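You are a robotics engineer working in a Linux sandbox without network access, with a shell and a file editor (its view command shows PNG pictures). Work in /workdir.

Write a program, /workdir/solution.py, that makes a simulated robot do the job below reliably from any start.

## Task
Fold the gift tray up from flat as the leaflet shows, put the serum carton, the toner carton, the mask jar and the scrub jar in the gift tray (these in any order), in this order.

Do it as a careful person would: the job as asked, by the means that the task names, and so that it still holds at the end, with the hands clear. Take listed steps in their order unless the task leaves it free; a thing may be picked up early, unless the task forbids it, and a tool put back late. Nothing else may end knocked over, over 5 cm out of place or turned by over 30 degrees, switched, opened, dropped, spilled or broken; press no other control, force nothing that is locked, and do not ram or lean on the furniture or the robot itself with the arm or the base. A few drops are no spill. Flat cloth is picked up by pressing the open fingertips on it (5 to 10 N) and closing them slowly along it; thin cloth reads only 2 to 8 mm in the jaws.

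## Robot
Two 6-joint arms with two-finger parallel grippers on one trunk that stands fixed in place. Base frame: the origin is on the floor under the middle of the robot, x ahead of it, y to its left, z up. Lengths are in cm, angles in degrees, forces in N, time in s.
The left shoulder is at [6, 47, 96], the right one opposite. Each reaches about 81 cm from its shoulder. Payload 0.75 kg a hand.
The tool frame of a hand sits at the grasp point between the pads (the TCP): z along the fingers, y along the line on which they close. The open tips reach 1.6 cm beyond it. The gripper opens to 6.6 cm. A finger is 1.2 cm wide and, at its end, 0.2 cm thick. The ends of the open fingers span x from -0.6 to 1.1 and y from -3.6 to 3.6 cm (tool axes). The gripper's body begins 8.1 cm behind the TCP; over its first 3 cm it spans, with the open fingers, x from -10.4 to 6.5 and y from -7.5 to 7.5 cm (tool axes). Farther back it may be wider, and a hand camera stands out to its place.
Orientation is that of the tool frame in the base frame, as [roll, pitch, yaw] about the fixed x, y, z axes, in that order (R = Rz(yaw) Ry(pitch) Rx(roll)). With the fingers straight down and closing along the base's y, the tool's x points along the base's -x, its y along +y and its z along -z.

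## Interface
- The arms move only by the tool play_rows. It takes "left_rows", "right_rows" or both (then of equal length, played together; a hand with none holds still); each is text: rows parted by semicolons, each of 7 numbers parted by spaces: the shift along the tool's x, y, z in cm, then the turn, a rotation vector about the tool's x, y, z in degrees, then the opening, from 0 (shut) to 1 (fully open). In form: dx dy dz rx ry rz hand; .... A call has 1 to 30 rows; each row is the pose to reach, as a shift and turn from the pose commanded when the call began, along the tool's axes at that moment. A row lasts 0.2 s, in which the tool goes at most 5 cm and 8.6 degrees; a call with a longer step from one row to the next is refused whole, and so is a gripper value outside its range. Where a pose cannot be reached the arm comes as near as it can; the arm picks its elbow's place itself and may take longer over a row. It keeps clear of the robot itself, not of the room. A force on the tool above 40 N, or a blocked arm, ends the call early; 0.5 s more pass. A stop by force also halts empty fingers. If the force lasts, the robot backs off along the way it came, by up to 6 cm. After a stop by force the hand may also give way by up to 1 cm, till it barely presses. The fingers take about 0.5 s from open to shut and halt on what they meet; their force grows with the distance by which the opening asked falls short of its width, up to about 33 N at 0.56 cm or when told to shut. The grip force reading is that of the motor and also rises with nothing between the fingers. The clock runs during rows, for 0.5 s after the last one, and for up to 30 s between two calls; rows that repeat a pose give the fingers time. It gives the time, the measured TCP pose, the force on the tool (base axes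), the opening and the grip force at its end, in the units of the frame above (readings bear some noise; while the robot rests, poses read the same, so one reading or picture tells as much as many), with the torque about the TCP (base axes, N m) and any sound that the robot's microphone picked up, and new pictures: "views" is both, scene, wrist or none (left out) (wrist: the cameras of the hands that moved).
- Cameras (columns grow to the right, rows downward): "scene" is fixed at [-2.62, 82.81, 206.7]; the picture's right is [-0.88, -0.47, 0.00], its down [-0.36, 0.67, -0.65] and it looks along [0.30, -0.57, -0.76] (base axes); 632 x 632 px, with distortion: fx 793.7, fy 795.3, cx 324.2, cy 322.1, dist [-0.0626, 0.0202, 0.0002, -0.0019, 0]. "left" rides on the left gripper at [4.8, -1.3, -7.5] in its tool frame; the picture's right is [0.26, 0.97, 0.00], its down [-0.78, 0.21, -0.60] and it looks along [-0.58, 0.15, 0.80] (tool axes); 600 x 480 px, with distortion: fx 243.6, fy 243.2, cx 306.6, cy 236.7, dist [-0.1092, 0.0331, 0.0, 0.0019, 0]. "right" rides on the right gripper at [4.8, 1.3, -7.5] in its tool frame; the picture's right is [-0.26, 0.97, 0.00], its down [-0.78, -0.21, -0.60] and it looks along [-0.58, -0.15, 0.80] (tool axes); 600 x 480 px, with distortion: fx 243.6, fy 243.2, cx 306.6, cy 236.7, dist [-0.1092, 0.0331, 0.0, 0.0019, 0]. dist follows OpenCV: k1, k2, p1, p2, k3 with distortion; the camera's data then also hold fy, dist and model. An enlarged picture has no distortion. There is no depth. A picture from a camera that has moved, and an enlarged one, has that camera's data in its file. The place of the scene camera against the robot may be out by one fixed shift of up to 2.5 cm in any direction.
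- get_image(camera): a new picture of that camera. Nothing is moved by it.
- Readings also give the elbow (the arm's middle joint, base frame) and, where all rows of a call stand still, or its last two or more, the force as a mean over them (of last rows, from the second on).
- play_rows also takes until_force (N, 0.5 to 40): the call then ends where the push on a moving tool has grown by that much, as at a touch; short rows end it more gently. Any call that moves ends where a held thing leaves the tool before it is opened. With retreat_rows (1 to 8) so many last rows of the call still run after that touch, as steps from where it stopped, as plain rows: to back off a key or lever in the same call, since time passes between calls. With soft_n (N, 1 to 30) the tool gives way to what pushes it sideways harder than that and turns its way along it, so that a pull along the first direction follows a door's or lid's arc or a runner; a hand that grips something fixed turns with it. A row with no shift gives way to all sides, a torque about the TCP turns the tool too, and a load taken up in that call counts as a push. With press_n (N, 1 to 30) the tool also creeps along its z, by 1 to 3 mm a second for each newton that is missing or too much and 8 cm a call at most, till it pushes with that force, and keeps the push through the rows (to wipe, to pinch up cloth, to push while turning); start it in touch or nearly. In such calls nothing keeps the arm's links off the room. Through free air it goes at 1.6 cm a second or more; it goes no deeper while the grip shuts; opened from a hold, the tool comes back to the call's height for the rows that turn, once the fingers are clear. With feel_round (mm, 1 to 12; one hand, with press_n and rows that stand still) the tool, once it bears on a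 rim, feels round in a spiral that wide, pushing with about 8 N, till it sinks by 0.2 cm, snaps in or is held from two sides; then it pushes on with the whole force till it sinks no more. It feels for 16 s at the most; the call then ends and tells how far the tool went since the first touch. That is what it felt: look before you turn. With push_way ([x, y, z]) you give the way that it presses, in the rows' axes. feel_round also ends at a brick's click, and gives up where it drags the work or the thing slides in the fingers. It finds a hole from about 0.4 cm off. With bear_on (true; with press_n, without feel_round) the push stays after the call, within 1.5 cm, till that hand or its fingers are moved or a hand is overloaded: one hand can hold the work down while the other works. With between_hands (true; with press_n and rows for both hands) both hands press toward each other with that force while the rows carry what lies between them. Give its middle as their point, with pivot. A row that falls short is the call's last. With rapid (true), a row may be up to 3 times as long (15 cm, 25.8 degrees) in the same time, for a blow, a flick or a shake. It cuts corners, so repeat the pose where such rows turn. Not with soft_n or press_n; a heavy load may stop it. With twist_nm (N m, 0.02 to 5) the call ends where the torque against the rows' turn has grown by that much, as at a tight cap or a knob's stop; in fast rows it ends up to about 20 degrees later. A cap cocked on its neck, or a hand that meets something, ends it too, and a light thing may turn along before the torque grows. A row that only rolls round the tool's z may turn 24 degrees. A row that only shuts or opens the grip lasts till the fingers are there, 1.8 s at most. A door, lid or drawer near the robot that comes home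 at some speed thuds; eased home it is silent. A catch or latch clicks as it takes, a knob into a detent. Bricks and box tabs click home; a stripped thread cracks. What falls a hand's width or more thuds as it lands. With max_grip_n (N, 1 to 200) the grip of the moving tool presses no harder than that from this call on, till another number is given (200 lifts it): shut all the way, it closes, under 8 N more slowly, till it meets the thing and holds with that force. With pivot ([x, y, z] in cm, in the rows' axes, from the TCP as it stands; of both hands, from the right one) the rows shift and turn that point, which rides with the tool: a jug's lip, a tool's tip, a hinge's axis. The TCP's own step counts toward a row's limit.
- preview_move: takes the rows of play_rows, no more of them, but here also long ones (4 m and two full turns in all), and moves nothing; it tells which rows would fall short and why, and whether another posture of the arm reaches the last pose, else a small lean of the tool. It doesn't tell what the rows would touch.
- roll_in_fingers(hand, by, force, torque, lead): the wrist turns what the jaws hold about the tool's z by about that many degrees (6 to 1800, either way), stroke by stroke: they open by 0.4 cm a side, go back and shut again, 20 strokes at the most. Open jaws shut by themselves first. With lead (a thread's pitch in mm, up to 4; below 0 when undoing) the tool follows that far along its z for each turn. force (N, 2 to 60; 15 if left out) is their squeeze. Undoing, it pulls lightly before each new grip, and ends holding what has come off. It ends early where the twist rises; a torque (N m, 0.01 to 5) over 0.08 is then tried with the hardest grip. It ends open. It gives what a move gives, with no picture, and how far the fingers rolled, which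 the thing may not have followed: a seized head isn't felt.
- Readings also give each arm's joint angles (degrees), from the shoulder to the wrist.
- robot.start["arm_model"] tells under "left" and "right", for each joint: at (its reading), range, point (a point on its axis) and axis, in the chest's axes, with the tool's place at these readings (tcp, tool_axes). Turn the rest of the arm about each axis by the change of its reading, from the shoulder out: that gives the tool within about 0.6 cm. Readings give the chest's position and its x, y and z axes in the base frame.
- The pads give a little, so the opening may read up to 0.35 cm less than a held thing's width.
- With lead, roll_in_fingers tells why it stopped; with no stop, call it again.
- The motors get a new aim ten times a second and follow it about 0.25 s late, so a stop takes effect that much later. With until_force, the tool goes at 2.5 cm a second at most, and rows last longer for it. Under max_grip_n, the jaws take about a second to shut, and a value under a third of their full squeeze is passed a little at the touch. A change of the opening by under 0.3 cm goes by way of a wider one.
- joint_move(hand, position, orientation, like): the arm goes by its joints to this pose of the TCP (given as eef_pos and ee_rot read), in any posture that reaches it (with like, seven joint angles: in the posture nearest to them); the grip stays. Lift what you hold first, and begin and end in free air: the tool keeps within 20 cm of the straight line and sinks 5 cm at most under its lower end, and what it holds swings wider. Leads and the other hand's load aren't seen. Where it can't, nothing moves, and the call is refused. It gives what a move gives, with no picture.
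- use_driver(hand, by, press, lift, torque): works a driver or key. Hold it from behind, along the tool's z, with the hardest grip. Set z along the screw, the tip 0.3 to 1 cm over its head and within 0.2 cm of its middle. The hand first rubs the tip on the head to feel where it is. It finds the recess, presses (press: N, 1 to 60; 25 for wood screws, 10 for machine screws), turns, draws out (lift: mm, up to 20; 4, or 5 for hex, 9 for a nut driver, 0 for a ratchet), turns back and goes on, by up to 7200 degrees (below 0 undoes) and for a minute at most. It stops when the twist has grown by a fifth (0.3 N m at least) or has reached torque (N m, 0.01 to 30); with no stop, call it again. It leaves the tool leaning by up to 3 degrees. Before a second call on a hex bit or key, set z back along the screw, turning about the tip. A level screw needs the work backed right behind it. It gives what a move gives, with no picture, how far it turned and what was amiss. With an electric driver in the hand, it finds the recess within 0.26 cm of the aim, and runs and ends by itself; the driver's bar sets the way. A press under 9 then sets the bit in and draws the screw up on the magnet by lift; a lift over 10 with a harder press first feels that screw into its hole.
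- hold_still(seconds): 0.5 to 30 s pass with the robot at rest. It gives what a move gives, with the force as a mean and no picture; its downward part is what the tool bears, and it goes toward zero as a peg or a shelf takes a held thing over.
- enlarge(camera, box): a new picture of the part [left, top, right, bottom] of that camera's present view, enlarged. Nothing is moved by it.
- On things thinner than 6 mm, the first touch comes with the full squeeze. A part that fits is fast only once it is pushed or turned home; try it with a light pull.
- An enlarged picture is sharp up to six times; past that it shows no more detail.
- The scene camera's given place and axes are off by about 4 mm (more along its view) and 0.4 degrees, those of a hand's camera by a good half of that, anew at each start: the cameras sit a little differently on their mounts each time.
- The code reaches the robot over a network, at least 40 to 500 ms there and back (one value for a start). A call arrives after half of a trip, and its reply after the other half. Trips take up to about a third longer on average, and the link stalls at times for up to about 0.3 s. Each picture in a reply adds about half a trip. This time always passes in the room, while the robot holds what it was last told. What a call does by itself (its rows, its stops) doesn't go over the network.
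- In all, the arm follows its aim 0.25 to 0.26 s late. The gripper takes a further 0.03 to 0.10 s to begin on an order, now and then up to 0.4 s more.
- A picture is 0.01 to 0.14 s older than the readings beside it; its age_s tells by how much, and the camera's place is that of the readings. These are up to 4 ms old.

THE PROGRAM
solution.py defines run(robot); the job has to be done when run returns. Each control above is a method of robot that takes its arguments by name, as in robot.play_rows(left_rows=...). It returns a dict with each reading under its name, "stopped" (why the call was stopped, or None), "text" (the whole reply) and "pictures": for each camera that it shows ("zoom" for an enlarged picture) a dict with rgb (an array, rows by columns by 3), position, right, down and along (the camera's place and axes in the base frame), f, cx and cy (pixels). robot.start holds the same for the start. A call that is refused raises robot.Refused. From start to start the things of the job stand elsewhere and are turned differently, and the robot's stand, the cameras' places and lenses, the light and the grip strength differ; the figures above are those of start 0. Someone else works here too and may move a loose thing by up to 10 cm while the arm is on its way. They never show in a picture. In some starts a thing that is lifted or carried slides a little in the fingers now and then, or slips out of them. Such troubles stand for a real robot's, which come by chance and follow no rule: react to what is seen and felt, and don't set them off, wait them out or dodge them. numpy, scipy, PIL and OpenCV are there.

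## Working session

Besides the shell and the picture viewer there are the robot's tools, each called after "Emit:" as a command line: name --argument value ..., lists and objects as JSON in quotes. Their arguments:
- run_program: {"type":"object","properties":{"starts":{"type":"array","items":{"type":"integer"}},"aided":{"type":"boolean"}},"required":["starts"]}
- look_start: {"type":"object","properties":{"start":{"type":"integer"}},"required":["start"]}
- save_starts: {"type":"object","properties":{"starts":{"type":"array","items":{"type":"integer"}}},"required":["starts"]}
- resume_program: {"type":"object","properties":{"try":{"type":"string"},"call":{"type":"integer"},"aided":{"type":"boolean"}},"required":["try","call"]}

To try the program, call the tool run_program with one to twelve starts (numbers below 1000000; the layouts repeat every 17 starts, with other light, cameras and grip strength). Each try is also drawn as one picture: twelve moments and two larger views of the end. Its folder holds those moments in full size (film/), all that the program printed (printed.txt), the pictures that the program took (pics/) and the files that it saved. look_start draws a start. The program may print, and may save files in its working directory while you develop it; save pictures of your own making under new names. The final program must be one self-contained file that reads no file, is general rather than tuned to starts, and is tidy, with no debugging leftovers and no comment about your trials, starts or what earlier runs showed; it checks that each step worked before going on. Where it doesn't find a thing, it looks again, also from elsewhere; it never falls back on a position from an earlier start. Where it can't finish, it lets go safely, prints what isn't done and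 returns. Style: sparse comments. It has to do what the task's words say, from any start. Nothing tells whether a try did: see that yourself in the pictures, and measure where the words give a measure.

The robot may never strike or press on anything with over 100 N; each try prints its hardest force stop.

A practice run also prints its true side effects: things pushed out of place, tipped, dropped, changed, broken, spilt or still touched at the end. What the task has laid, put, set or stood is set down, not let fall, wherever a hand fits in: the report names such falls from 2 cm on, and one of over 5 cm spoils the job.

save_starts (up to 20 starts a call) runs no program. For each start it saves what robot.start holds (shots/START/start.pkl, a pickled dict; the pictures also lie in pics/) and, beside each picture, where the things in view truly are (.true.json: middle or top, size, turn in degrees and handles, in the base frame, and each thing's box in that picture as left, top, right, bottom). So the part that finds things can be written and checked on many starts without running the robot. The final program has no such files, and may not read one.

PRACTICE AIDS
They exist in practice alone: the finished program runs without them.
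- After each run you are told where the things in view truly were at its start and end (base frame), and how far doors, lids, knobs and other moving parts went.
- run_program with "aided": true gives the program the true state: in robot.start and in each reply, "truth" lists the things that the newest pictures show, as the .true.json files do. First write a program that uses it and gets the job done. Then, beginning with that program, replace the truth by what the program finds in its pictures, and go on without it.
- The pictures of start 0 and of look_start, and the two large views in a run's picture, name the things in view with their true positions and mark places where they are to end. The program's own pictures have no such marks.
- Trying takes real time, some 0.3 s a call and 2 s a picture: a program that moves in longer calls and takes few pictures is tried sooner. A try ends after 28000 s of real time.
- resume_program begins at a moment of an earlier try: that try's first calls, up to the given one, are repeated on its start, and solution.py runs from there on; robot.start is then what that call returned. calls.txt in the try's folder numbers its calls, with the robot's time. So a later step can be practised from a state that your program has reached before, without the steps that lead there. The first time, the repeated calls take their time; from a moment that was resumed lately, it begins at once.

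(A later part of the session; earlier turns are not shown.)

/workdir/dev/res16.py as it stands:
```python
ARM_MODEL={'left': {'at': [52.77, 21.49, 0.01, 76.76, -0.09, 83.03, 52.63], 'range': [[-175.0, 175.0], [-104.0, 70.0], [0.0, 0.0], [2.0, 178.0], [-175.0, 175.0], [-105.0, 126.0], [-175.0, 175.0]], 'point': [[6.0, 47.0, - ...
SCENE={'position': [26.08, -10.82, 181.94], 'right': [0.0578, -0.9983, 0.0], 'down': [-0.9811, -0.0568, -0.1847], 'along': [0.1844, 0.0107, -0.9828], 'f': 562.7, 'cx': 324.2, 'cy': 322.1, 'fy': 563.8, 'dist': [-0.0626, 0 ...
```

View /tmp/m.png

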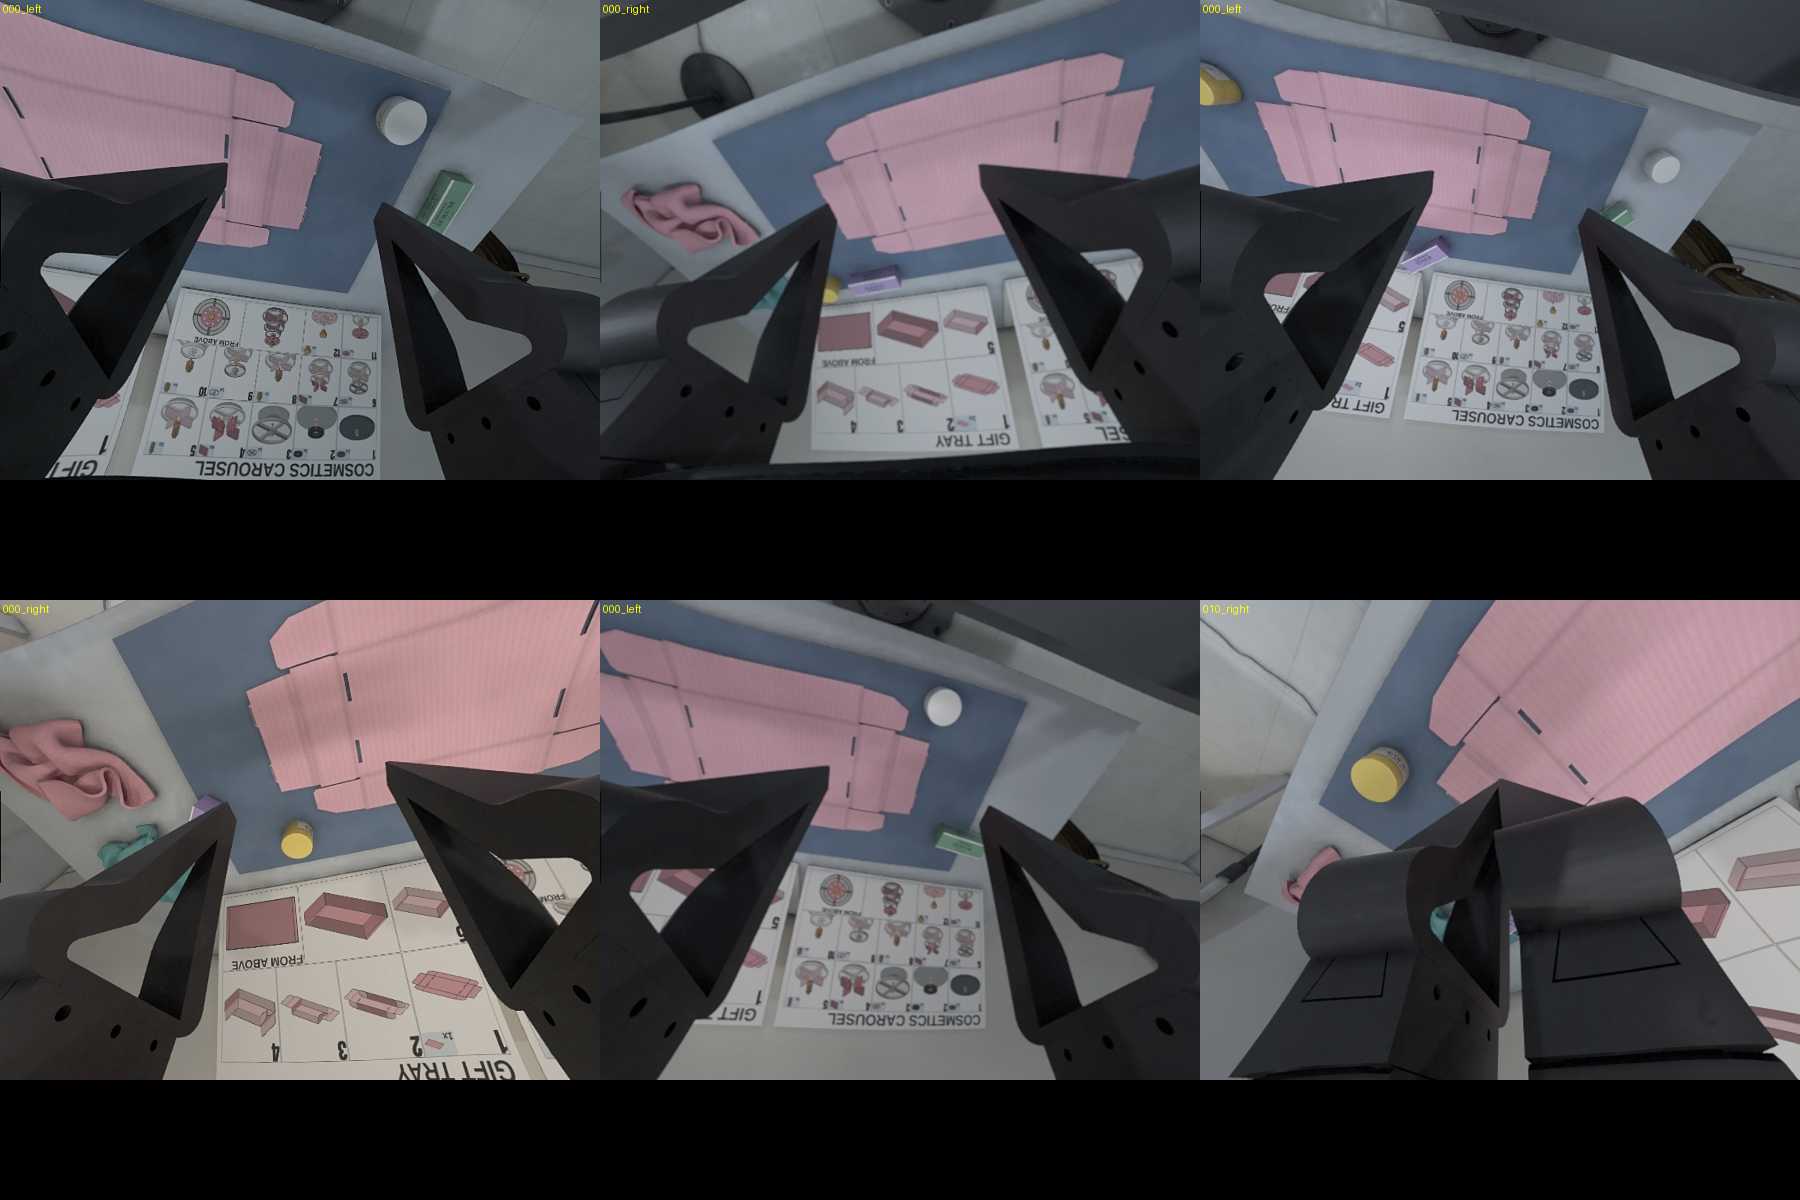

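```bash
cd /workdir; cat > /tmp/rect.py <<'E'
import json,numpy as np,cv2
from PIL import Image
def rect(f,c,yaw,z,ur,vr,k=40):
    C=json.load(open(f+'.json')); im=cv2.imread(f+'.png')
    u,v=np.meshgrid(np.arange(ur[1],ur[0],-1/k),np.arange(vr[1],vr[0],-1/k),indexing='ij')
    a=np.radians(yaw+90)
    P=np.stack([c[0]+u*np.cos(a)-v*np.sin(a),c[1]+u*np.sin(a)+v*np.cos(a),0*u+z],-1)-C['position']
    Z=P@C['along']; x=C['cx']+C['f']*(P@C['right'])/Z; y=C['cy']+C['f']*(P@C['down'])/Z
    return cv2.remap(im,x.astype('f4'),y.astype('f4'),cv2.INTER_CUBIC)
im=rect('runs/002_start16/pics/005_zoom',(43.8,-9.3),-89,75.1,(-15,15),(-3,27),45)
for i in range(-15,16):
    cv2.line(im,(0,int((15-i)*45)),(12,int((15-i)*45)),(0,255,255),1); cv2.putText(im,str(i),(14,int((15-i)*45)+4),0,0.4,(0,255,255))
for i in range(-3,28):
    cv2.line(im,(int((27-i)*45),0),(int((27-i)*45),12),(0,255,255),1); cv2.putText(im,str(i),(int((27-i)*45)-5,24),0,0.4,(0,255,255))
cv2.imwrite('/tmp/m.png',im)
E
python3 /tmp/rect.py; cat runs/002_start16/pics/005_zoom.json; python3 -c "
from PIL import Image; print(Image.open('/workdir/runs/002_start16/pics/005_zoom.png').size)"
```

```text
{"position": [26.08, -10.82, 181.94], "right": [0.0578, -0.9983, 0.0], "down": [-0.9811, -0.0568, -0.1847], "along": [0.1844, 0.0107, -0.9828], "f": 2530.0, "cx": 650.6, "cy": 235.1, "age_s": 0.03}(632, 632)
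```

View /tmp/m.png

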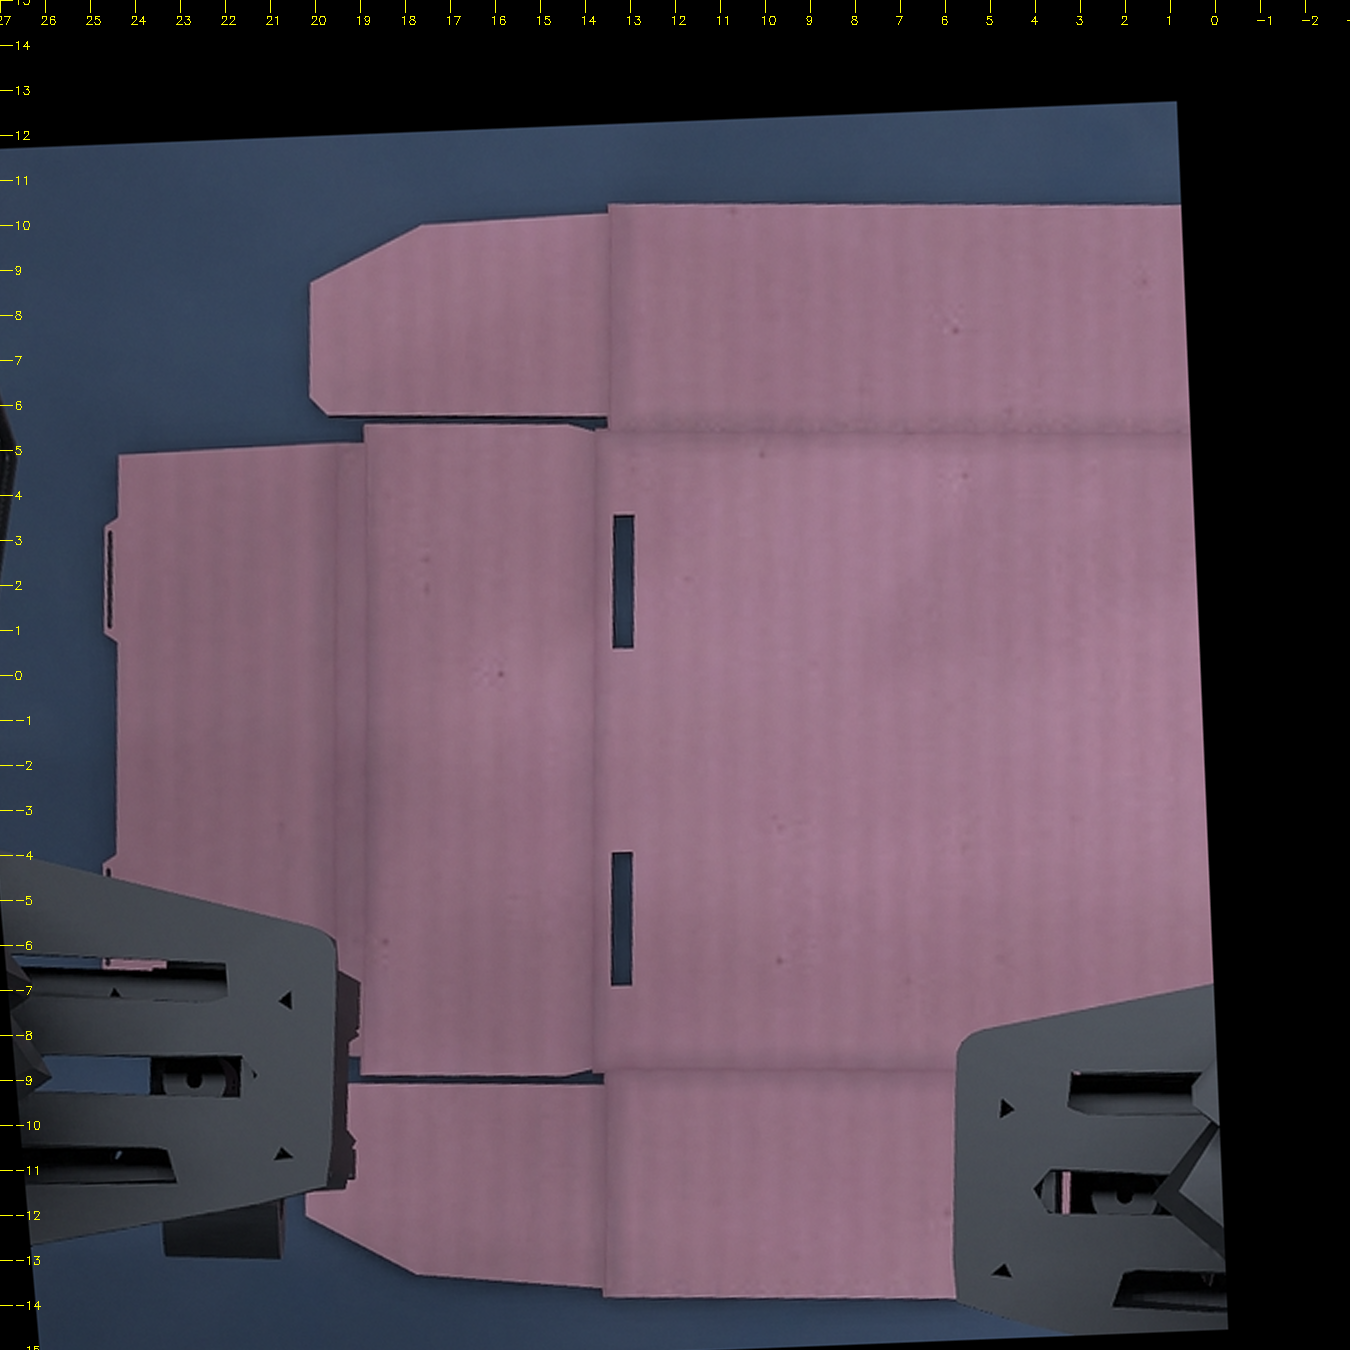

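```bash
mkdir -p /workdir/src; cd /workdir; cat > src/a_kin.py <<'E'
"""Folds the gift tray up from its flat blank and packs the two cartons and the two jars into it."""
import cv2
import numpy as np
from scipy.spatial.transform import Rotation as Rot

LEFT, RIGHT = 1, -1
FRONT, BACK = -1, 1
SIDES = {LEFT: 'left', RIGHT: 'right'}
JOINTS = [0, 1, 3, 4, 5, 6]
STIFFNESS = np.array([70, 265, 227, 10, 37, 10.0])  # N m per radian
OPEN = 6.6
DOWN = np.diag([-1.0, 1.0, -1.0])
UP = np.array([0, 0, 1.0])


class Trouble(Exception):
    """A move could not be made as planned; the step may be tried again."""


class GiveUp(Exception):
    """The job cannot be finished."""


def sin(degrees):
    return np.sin(np.radians(degrees))


def cos(degrees):
    return np.cos(np.radians(degrees))


def turn(axis, degrees):
    x, y, z = axis
    K = np.array([[0, -z, y], [z, 0, -x], [-y, x, 0]])
    return np.eye(3) + sin(degrees) * K + (1 - cos(degrees)) * K @ K


def Rx(degrees):
    return turn((1, 0, 0), degrees)


def Ry(degrees):
    return turn((0, 1, 0), degrees)


def Rz(degrees):
    return turn((0, 0, 1), degrees)


def rotvec(R):
    return np.degrees(cv2.Rodrigues(R)[0].ravel())


def rotation(vector):
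    return cv2.Rodrigues(np.radians(np.asarray(vector, float)))[0]


# ---------------------------------------------------------------- arms

class Arm:
    def __init__(self, model, chest):
        self.at = np.array(model['at'])[JOINTS]
        self.range = np.array(model['range'])[JOINTS]
        self.axis = np.array(model['axis'])[JOINTS]
        self.axis /= np.linalg.norm(self.axis, axis=1)[:, None]
        self.point = np.array(model['point'])[JOINTS] + chest
        self.tcp = np.array(model['tcp']) + chest
        self.tool = Rot.from_matrix(np.array(model['tool_axes']).T).as_matrix()

    def chain(self, q):
        R, t, axes, points = np.eye(3), np.zeros(3), [], []
        for axis, point, change in zip(self.axis, self.point, q - self.at):
            axis, point = R @ axis, R @ point + t
            axes.append(axis)
            points.append(point)
            Q = rotation(axis * change)
            R, t = Q @ R, Q @ (t - point) + point
        return R @ self.tcp + t, R @ self.tool, np.array(axes), np.array(points)

    def pose(self, q):
        return self.chain(q)[:2]

    def solve(self, p, R, q):
        """Joint angles for a pose, near q; None where they are out of range or the wrist is nearly straight."""
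        for _ in range(40):
            x, M, axes, points = self.chain(q)
            error = np.r_[p - x, 20 * np.radians(rotvec(R @ M.T))]
            if np.abs(error).max() < 0.003:
                inside = (q > self.range[:, 0] + 2).all() and (q < self.range[:, 1] - 2).all()
                return q if inside and q[4] > 8 else None
            J = np.vstack([np.cross(axes, x - points).T, 20 * axes.T])
            step = np.degrees(np.linalg.solve(J.T @ J + 0.05 * np.eye(6), J.T @ error))
            q = q + step * min(1, 25 / np.abs(step).max())
        return None

    def aim(self, q, way, wrench):
        """The pose to command so that the soft joints, moving this way under this load, come to q."""
        x, _, axes, points = self.chain(q)
        lever = np.einsum('ij,ij->i', np.cross(x - points, -UP), axes) / 50
        load = 0.35 * lever[1] + 0.65 * np.cross(points[4] - points[1], -UP) @ axes[1] / 50
        sag = np.array([0, 0.1 - 1.28 * load, -0.5, 0.04 - 1.2 * lever[3], -1.2 * lever[4], 0])
        friction = np.array([0.22, 0.75 * load, 0.42, 0.12, 0.1, 0.22])
        torque = (np.cross(axes, x - points) @ wrench[:3] + axes @ wrench[3:]) / 100
        return self.pose(q + sag + friction * way + np.degrees(torque / STIFFNESS))


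class Way:
    """A waypoint: the TCP's pose, the opening in cm, and a push to exert at a point beside the TCP."""

    def __init__(self, p, R, gap, push=(0, 0, 0), lever=(0, 0, 0), rows=1):
        self.p, self.R, self.gap, self.rows = np.array(p, float), R, gap, rows
        self.wrench = np.r_[push, np.cross(lever, push)]


def tip_offset(R, finger, gap):
    """From the TCP to the lowest corner of a fingertip; finger is its side on the tool's y."""
    return R @ [0.25, finger * gap / 2, 1.6] - UP * (0.7 * abs(R[2, 0]) + 0.1 * abs(R[2, 1]))


def tip(point, R, gap=0, finger=0, push=(0, 0, 0), rows=1):
    offset = tip_offset(R, finger, gap)
    return Way(point - offset, R, gap, push, offset, rows)


def hand_points(p, R, gap):
    """Points on the surface of a hand: fingers, rail, both cameras and motor."""
    points = []
    for back in np.arange(0, 9.8, 0.8):
        for x in (-0.6 - 0.3 * back, 0.25, 1.1 + 0.15 * back):
            for y in (gap / 2, gap / 2 + 0.2 + 0.23 * back):
                points += [(x, y, 1.6 - back), (x, -y, 1.6 - back)]
    for low, high in (((-3, -7.5, -11), (3, 7.5, -8.1)), ((-11.3, -2.7, -15), (-3, 2.7, -8.1)),
                      ((3, -2.2, -10), (6.6, 2.2, -6.6)), ((-3.5, -3.5, -22), (3.5, 3.5, -11))):
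        grid = np.meshgrid(*[np.linspace(a, b, int((b - a) / 1.8) + 2) for a, b in zip(low, high)])
        points += list(np.reshape(grid, (3, -1)).T)
    return p + np.array(points) @ R.T


class Hand:
    def __init__(self, side, start):
        self.name = SIDES[side]
        self.arm = Arm(start['arm_model'][self.name], np.array(start['chest position']))
        self.read(start)
        self.gap = min(OPEN, self.width)
        self.rest()

    def read(self, reply):
        self.p = np.array(reply[self.name + '_eef_pos'], float)
        self.R = Rot.from_euler('xyz', reply[self.name + '_ee_rot'], degrees=True).as_matrix()
        self.q = np.array(reply[self.name + '_joint angles'])[JOINTS]
        self.force = np.array(reply[self.name + '_contact_force'], float)
        self.width = reply[self.name + '_width']

    def rest(self, command=None):
        self.goal, self.way, self.wrench = self.q, np.zeros(6), np.zeros(6)
        self.command = command or self.arm.aim(self.q, self.way, self.wrench)

    def tip(self, finger=0):
        return self.p + tip_offset(self.R, finger, self.width)

    def reaches(self, ways):
        q = self.arm.at
        for way in ways:
            q = self.arm.solve(way.p, way.R, q)
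            if q is None:
                return False
        return True

    def plan(self, ways, step):
        """Joint angles, opening and wrench for each row on straight lines through the waypoints."""
        p, R = self.arm.pose(self.goal)
        q, gap, wrench, path = self.goal, self.gap, self.wrench, []
        for way in ways:
            spin = rotvec(R.T @ way.R)
            rows = int(np.ceil(max(np.linalg.norm(way.p - p) / step, np.linalg.norm(spin) / 7, way.rows,
                                   np.linalg.norm((way.wrench - wrench)[:3]) / 5)))
            for f in np.arange(1, rows + 1) / rows:
                q = self.arm.solve(p + (way.p - p) * f, R @ rotation(spin * f), q)
                if q is None:
                    raise Trouble(f'the {self.name} hand cannot reach {np.round(way.p, 1)}')
                path.append((q, gap + (way.gap - gap) * f, wrench + (way.wrench - wrench) * f))
            p, R, gap, wrench = way.p, way.R, way.gap, way.wrench
        return path

    def commands(self, path):
        """The poses to command for a path, no farther apart than a row may go."""
        (p0, R0), out = self.command, []
        for q, gap, self.wrench in path:
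            self.way = np.clip(self.way + (q - self.goal) / 0.08, -1, 1)
            self.goal = q
            p, R = self.arm.aim(q, self.way, self.wrench)
            spin = rotvec(R0.T @ R)
            parts = int(max(np.linalg.norm(p - p0) / 4.8, np.linalg.norm(spin) / 8.3)) + 1
            out += [(p0 + (p - p0) * f, R0 @ rotation(spin * f), gap) for f in np.arange(1, parts + 1) / parts]
            p0, R0 = p, R
        return out

    def rows(self, commands):
        p0, R0 = self.command
        rows = [[*(R0.T @ (p - p0)), *rotvec(R0.T @ R), np.clip(gap / OPEN, 0, 1)] for p, R, gap in commands]
        self.command, self.gap = commands[-1][:2], commands[-1][2]
        return ';'.join(' '.join(f'{x:.3f}' for x in row) for row in rows)


class Rig:
    def __init__(self, robot):
        self.robot = robot
        self.hands = {side: Hand(side, robot.start) for side in SIDES}

    def call(self, control, **arguments):
        try:
            reply = getattr(self.robot, control)(**arguments)
        except self.robot.Refused as refusal:
            raise Trouble(str(refusal))
        if 'left_eef_pos' in reply:
            for hand in self.hands.values():
                hand.read(reply)
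        return reply

    def jump(self, side, way):
        hand = self.hands[side]
        q = hand.arm.solve(way.p, way.R, hand.arm.at)
        if q is None:
            raise Trouble(f'the {hand.name} hand cannot reach {np.round(way.p, 1)}')
        self.call('joint_move', hand=hand.name, position=way.p.tolist(), like=np.insert(q, 2, 0).tolist(),
                  orientation=Rot.from_matrix(way.R).as_euler('xyz', degrees=True).tolist())
        hand.rest((way.p, way.R))

    def move(self, ways, step=3.5, **options):
        """Moves the hands, given as {side: waypoints}, together; returns the text of the replies."""
        paths = {self.hands[side]: self.hands[side].plan(some, step) for side, some in ways.items()}
        commands = {hand: hand.commands(path) for hand, path in paths.items()}
        length, text = max(map(len, commands.values())), ''
        for first in range(0, length, 30):
            rows = {hand.name + '_rows': hand.rows([some[min(i, len(some) - 1)]
                                                    for i in range(first, min(first + 30, length))])
                    for hand, some in commands.items()}
            reply = self.call('play_rows', **rows, **options)
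            text += reply['text']
            if reply['stopped'] or 'out of reach' in reply['text']:
                for hand in commands:
                    hand.rest((hand.p, hand.R) if 'measured one' in reply['text'] else None)
                raise Trouble(reply['stopped'] or 'out of reach')
        return text
E
cat > src/c_fold.py <<'E'
# ---------------------------------------------------------------- folding

class Folder:
    """The folding moves. Places are in the tray's frame: u to the back, v to the left, z above the board."""

    def at(self, u, v, z):
        return self.tray.origin + self.tray.axes @ [u, v, z]

    def local(self, point):
        return self.tray.axes.T @ (point - self.tray.origin)

    def posture(self, side, lean, pitch=0, spin=90):
        """Leaning toward the hand's own side, pitched to the back; the jaws close along u (spin 90) or v (0)."""
        return self.tray.axes @ Rx(-side * lean) @ Ry(pitch) @ Rz(-side * spin) @ DOWN

    def tip(self, u, v, z, R, gap=0, finger=0, push=(0, 0, 0), rows=1):
        return tip(self.at(u, v, z), R, gap, finger, self.tray.axes @ push, rows)

    def go(self, side, ways, step=3.5, **options):
        return self.rig.move({side: ways}, step, **options)

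    def choose(self, side, make, options):
        """The first option whose waypoints the hand reaches clear of the goods, else the clearest it reaches."""
        best, best_room = None, -np.inf
        for option in options:
            ways = make(*option)
            if self.rig.hands[side].reaches(ways):
                room = self.room(ways)
                if room > best_room:
                    best, best_room = option, room
                if room > 0.6:
                    break
        if best is None:
            raise Trouble(f'the {SIDES[side]} hand cannot reach its work')
        return best

    def hold(self, side, u, v, lean, pitch=0, force=28, height=8):
        def make(lean, pitch):
            R = self.posture(side, lean, pitch)
            return [self.tip(u, v, height, R), self.tip(u, v, 2.5, R), self.tip(u, v, 0.3, R, push=(0, 0, -6))]

        ways = make(*self.choose(side, make, [(lean + a, pitch - b) for a, b in ((0, 0), (0, 10), (5, 20), (8, 30))]))
        self.go(side, ways[:2])
        self.go(side, ways[2:], 0.7)
        u, v, _ = self.local(self.rig.hands[side].tip())
        self.go(side, [self.tip(u, v, 0.45, ways[0].R, push=(0, 0, -force), rows=3)])

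    def let_go(self, side, height=8):
        hand = self.rig.hands[side]
        R = hand.arm.pose(hand.goal)[1]
        u, v, z = self.local(hand.tip())
        self.go(side, [self.tip(u, v, z, R, hand.gap), self.tip(u, v, max(z, height), R, hand.gap)])

    def raise_base(self, holder, v):
        """With the back wall held down, lifts the front edge by friction, so that the back crease takes a set.
        Ends with a finger under the front wall."""
        side, reach = -holder, HALF_WIDTH * 2 + WALL
        self.hold(holder, HALF_WIDTH + 3, v + holder, 30, -5, height=4)
        v, edge = v + 3 * side, -HALF_WIDTH - WALL
        R = self.posture(side, 20, -8)

        def finger(u, z, push=(0, 0, 0), R=R):
            return self.tip(u, v, z, R, OPEN, -side, push)

        def arc(angle, force, lower=0):
            return finger(HALF_WIDTH - reach * cos(angle), floor + reach * sin(angle) - lower,
                          (force * cos(angle), 0, 1.5 - force * sin(angle)))

        self.go(side, [finger(edge - 1.1, 6), finger(edge - 1.1, 2)])
        self.go(side, [finger(edge - 1.1, -0.2, (0, 0, -3))], 0.8)
        floor = self.local(self.rig.hands[side].tip(-side))[2]
        self.go(side, [finger(edge, floor, (3, 0, -3)), finger(edge, floor, (7, 0, -3))], 1)
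        self.go(side, [arc(a, 7) for a in range(2, 13, 2)], 0.5)
        self.go(side, [arc(a, 7) for a in range(14, 45, 2)], 0.8)
        steep = self.posture(side, 20, -15)
        self.go(side, [arc(a, 3) for a in range(40, 20, -4)] + [finger(edge - 0.3, 4), finger(edge + 0.5, 0.8, R=steep)], 1.6)
        return v

    def plow(self, side, wall, v, angle, lean, slope=15):
        """Carries the raised edge of a long wall up on the pad of the outer finger and pushes the wall over."""
        hand, finger = self.rig.hands[side], wall * side
        R = self.posture(side, lean, wall * slope)

        def way(u, z, push=(0, 0)):
            return self.tip(wall * u, v, z, R, OPEN, finger, (-wall * push[0], 0, push[1]))

        start = max(0.15, WALL * sin(angle) - 1.5)
        ways = []
        for a in np.arange(angle, 90 - slope, 6):
            below = min(1.5, WALL * sin(a) - start + 0.15, 0.8 + (a - angle) / 40 + start)
            z = 0.15 + WALL * sin(a) - below
            lift = 0 if a == angle else np.interp(a, [10, 50], [4, 0])
            ways.append(way(HALF_WIDTH + WALL * cos(a) - below * np.tan(np.radians(slope)), z, (np.interp(a, [30, 70], [7, 5]), lift)))
        for a in range(85, 116, 10):
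            ways.append(way(HALF_WIDTH + 3.6 * cos(a) + 0.15, 0.15 + 3.6 * sin(a), (5 * sin(a), 5 * cos(a))))
        return ways, [way(7.5, 3.8), way(11.8, 3.8), way(11.8, 7)]

    def crease(self, side, wall, v):
        """Presses a half raised long wall nearly flat onto the base, so that it stands upright when let go."""
        def make(lean, pitch):
            R = self.posture(side, lean, wall * pitch)

            def on(a, force):
                return self.tip(wall * (HALF_WIDTH + 4.2 * cos(a) + 0.2 * sin(a)), v, 0.15 + 4.2 * sin(a) - 0.2 * cos(a), R,
                                push=(-wall * force * sin(a), 0, force * cos(a)))

            return ([self.tip(wall * 12, v, 7, R), self.tip(wall * 12, v, 3, R)] + [on(a, 4) for a in range(60, 141, 10)]
                    + [on(150, 15), on(154, 23), on(154, 23)] + [on(a, 0) for a in (140, 120, 100, 80)] + [self.tip(wall * 9, v, 8, R)])

        ways = make(*self.choose(side, make, [(20, 12), (28, 12), (28, 5), (35, 0)]))
        self.go(side, ways[:2])
        self.go(side, ways[2:-5], 1)
        self.go(side, ways[-5:], 1.6)

    def fold_front_wall(self):
        holder = RIGHT if self.tray.origin[1] < 0 else LEFT
        side = -holder
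        v = self.raise_base(holder, np.clip(-self.tray.origin[1], -4, 4))
        self.glance()
        ways, back = self.plow(side, FRONT, v, 30, 20)
        R = ways[0].R
        self.go(side, [self.tip(-10.9, v, 0.6, R, OPEN, -side)], 1)
        self.let_go(holder, 4)
        self.hold(holder, 2, v + 6 * holder, 35, 10, height=4)
        self.go(side, ways, 0.8)
        self.go(side, back)
        self.glance()
        self.crease(side, FRONT, v)
        self.let_go(holder)

    def fold_back_wall(self):
        angle = self.tray.angle['wall', BACK]
        side = RIGHT if self.tray.origin[1] < 0 else LEFT
        edge = HALF_WIDTH + WALL * cos(angle)

        def make(v, lean):
            ways, back = self.plow(side, BACK, v, angle, lean)
            down = [self.tip(edge + 1, v, z, ways[0].R, OPEN, side) for z in (7, 2.5, 0.2)]
            return down + ways + back

        v, lean = self.choose(side, make, [(side * v, lean) for v in (6, 9, 3, 0, 11, -3) for lean in (20, 30)])
        ways = make(v, lean)
        self.hold(-side, -2, v - 6 * side, 35, -10)
        self.go(side, ways[:2])
        self.go(side, ways[2:4], 0.8)
        self.go(side, ways[4:-3], 0.8)
        self.go(side, ways[-3:])
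        self.glance()
        self.crease(side, BACK, v)
        self.let_go(-side)

    def fold_ear(self, side, wall):
        """Sweeps an ear round its crease with the inner finger and pinches it against its wall."""
        def make(lean, pitch):
            R, slant = self.posture(side, lean, pitch), np.tan(np.radians(pitch))

            def sweep(u, v, gap, z=1.6):
                return self.tip(wall * u + slant * (z - 3), side * v, z, R, gap, -wall * side)

            def pinch(gap, rows):
                return self.tip(wall * HALF_WIDTH + slant * 1.8, side * 8, 1.8, R, gap, rows=rows)

            return [sweep(10.3, 10.3, 0, 7), sweep(10.3, 10.3, 0),
                    sweep(10.5, 13.3, 0), sweep(9.5, 15.2, 0), sweep(7.2, 15.9, 2), sweep(4.9, 15.2, 5),
                    sweep(3.4, 13, OPEN), sweep(3.2, 11, OPEN), sweep(3.8, 9, OPEN), sweep(4.4, 8, 6),
                    pinch(4, 1), pinch(1.3, 3), pinch(0.9, 4),
                    sweep(4.4, 8, 6), sweep(3.6, 7, OPEN, 2), sweep(3.6, 5.5, OPEN, 4), sweep(3.6, 7, OPEN, 8)]

        ways = make(*self.choose(side, make, [(20, 0), (25, -5), (30, -10), (35, -15), (35, -25)]))
        self.go(side, ways[:2])
        self.go(side, ways[2:6], 1)
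        self.go(side, ways[6:10], 1)
        self.go(side, ways[10:13], 1)
        self.go(side, ways[13:], 1.2)

    def fold_ears(self, side):
        self.go(side, [self.tip(0, side * 11, 9, self.posture(side, 25))])
        self.hold(-side, 0, -side * 7, 25, force=18, height=9)
        for wall in (FRONT, BACK):
            self.fold_ear(side, wall)
        self.let_go(-side, 9)
E
cat > src/b_model.py <<'E'
# ---------------------------------------------------------------- the tray

HALF_WIDTH, HALF_LENGTH, WALL = 7.15, 12.55, 5.0


class Tray:
    def __init__(self, origin, yaw):
        self.origin, self.yaw, self.angle = np.array(origin, float), yaw, {}

    @property
    def axes(self):
        return Rz(self.yaw)
E
cat > dev/aid.py <<'E'
import pickle
np.set_printoptions(precision=1, suppress=True, linewidth=200)
KEYS={'front wall':('wall',-1),'back wall':('wall',1)}
for s,n in SIDES.items():
    KEYS.update({n+' front ear':('ear',s,-1),n+' back ear':('ear',s,1),n+' outer wall':('outer',s),n+' wall top':('top',s),n+' inner wall':('inner',s)})
class DevRig(Rig):
    def __init__(S,robot):
        if 'arm_model' not in robot.start: robot.start['arm_model']=ARM_MODEL
        Rig.__init__(S,robot); S.truth={}; S.n=0; S.upd(robot.start); S.job=None
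        S.sc=robot.start.get('pictures',{}).get('scene') or {k:np.array(v) if isinstance(v,list) else v for k,v in SCENE.items()}
    def upd(S,r):
        for t in r.get('truth') or []: S.truth[t['name']]=t
    def call(S,control,**a):
        r=Rig.call(S,control,**a); S.n+=1; S.upd(r)
        for l in r['text'].split('\n'):
            if 'sound' in l or 'heard' in l or 'click' in l or l.startswith('stopped'): print('   >>',l[:200])
        return r
    def ang(S):
        if 'gift tray' not in S.truth: return ''
        T=S.truth['gift tray']
        return ' '.join(f"{''.join(w[0] for w in n.split()[2:])}={t['now']:.0f}" for n,t in sorted(S.truth.items()) if abs(t.get('now',0))>1.5)+f" T{T['centre'][0]},{T['centre'][1]},{T['yaw']+90:.0f}"
    def move(S,ways,step=3.5,**o):
        import sys
        f=sys._getframe(1)
        while f.f_code.co_name in('go',): f=f.f_back
        try: return Rig.move(S,ways,step,**o)
        finally:
            for s in ways:
                H=S.hands[s]
                print(f'[{S.n}] {f.f_code.co_name} {H.name[0]} {S.job.local(H.tip(-1))}{S.job.local(H.tip(1)) if H.width>0.3 else ""} e{H.p-H.arm.pose(H.goal)[0]} F{H.force.round()} q5={H.q[4]:.0f}',S.ang())
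    def zoom(S,P,half):
        c=S.sc; d=np.array(P,float)-c['position']; z=d@c['along']
        u=c['cx']+c['f']*(d@c['right'])/z; v=c['cy']+c['f']*(d@c['down'])/z; r=c['f']*half/z
        return S.call('enlarge',camera='scene',box=[int(max(0,u-r)),int(max(0,v-r)),int(min(631,u+r)),int(min(631,v+r))])
class Aided(Folder):
    def __init__(S,robot,rig=None):
        S.rig=(rig or DevRig)(robot); S.rig.job=S
        if 'gift tray' not in S.rig.truth: S.rig.call('get_image',camera='scene')
        S.glance()
    def glance(S):
        T=S.rig.truth['gift tray']; c=np.array([*T['centre'][:2],74.8]); S.tray=Tray(c,T['yaw']+90)
        if T['centre'][2]>75.3: S.tray.origin[0]-=7.15*(1-cos(T['tilt']))
        for n,k in KEYS.items(): S.tray.angle[k]=S.rig.truth.get('gift tray '+n,{}).get('now',0)
    def room(S,ways): return 9
E
cat > dev/fake.py <<'E'
import sys,json,pickle,glob
from scipy.spatial import cKDTree
class FakeRobot:
    class Refused(Exception): pass
    def __init__(S,i):
        S.start=pickle.load(open(f'/workdir/shots/{i}/start.pkl','rb'))
        S.start['truth']=[t for f in glob.glob(f'/workdir/shots/{i}/pics/*.true.json') for t in json.load(open(f))['things']]
class FakeRig(DevRig):
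    low={}
    def put(S,H,q,gap):
        H.q=H.goal=q; H.p,H.R=H.arm.pose(q); H.width=H.gap=gap
    def jump(S,side,way):
        H=S.hands[side]; q=H.arm.solve(way.p,way.R,H.arm.at)
        if q is None: raise Trouble('jump')
        S.put(H,q,H.gap)
    def call(S,*a,**k): return {}
    def move(S,ways,step=3.5,**o):
        f=sys._getframe(1)
        while f.f_code.co_name in('go',): f=f.f_back
        name=f.f_back.f_code.co_name+'.'+f.f_code.co_name
        paths={s:S.hands[s].plan(w,step) for s,w in ways.items()}
        for i in range(max(map(len,paths.values()))):
            for s,p in paths.items():
                q,gap,w=p[min(i,len(p)-1)]; S.put(S.hands[s],q,gap)
            if i%2: continue
            A,B=[hand_points(H.p,H.R,H.gap) for H in S.hands.values()]
            d=cKDTree(A).query(B)[0].min(); q5=min(S.hands[s].q[4] for s in ways)
            x=min((P[P[:,2]<96][:,0].min() if (P[:,2]<96).any() else 99) for P in (A,B))
            o=S.low.get(name,(99,99,99)); S.low[name]=(min(o[0],d),min(o[1],q5),min(o[2],x))
        return ''
E
cat > dev/k1.py <<'E'
for i in range(17):
    r=FakeRobot(i)
    for t in r.start['truth']:
        if t['name']=='gift tray' and t['centre'][0]>44: t['centre'][0]=42.5
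        if t['name']=='gift tray back wall': t['now']=15
    S=Aided(r,FakeRig); S.tray.angle['wall',1]=15
    try:
        for s in SIDES: S.rig.jump(s,S.tip(0,s*12,14,S.posture(s,25)))
        S.fold_front_wall(); S.tray.angle['wall',1]=15; S.fold_back_wall(); S.fold_ears(-1); S.fold_ears(1)
    except Trouble as e:
        import traceback; print(i,S.tray.origin,e,[f.name for f in traceback.extract_tb(e.__traceback__)][1:4])
for k,v in FakeRig.low.items(): print(k,np.round(v,1))
E
cat src/a_kin.py src/b_model.py src/c_fold.py dev/res16.py dev/aid.py dev/fake.py dev/k1.py > /tmp/k.py; time python3 /tmp/k.py
```

```text
raise_base.hold [ 4.1 38.4 32.7]
fold_front_wall.raise_base [ 5.6 20.8 19.4]
<module>.fold_front_wall [ 2.8 19.  19.5]
fold_front_wall.let_go [ 5.7 38.5 19.6]
fold_front_wall.hold [ 4.6 43.7 20.4]
fold_front_wall.crease [ 3.2 21.3 16.6]
fold_back_wall.hold [ 0.4 15.1 22.1]
<module>.fold_back_wall [ 1.3 58.2 27. ]
fold_back_wall.crease [ 2.7 51.4 27. ]
fold_back_wall.let_go [ 5.7 15.2 27. ]
<module>.fold_ears [ 0.4 28.7 27. ]
fold_ears.hold [ 0.3 30.1 28.3]
fold_ears.fold_ear [ 1.5 21.6 20.6]
fold_ears.let_go [ 1.8 30.7 31.1]
real	0m34.824s
user	0m33.754s
sys	0m0.312s
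```

```bash
cd /workdir; cat >> src/c_fold.py <<'E'

    def park(self):
        ways = {}
        for side, hand in self.rig.hands.items():
            ways[side] = [self.tip(0, side * 14, 13, self.posture(side, 20))]
        self.rig.move(ways)
E
cat > dev/e17.py <<'E'
def run(robot):
    robot.Refused
    S=Aided(robot)
    for s in SIDES: S.rig.jump(s,S.tip(0,s*14,14,S.posture(s,20)))
    S.fold_front_wall(); S.park(); S.glance(); S.fold_back_wall()
    for s in (-1,1):
        S.park(); S.glance(); S.fold_ears(s)
    S.park(); S.rig.zoom(S.at(0,0,3),25)
E
cat > mk2 <<'E'
#!/bin/bash
cd /workdir; cat src/a_kin.py src/b_model.py src/c_fold.py dev/res16.py dev/aid.py "$@" > solution.py
E
chmod +x mk2; ./mk2 dev/e17.py
```

```text
(no output)
```

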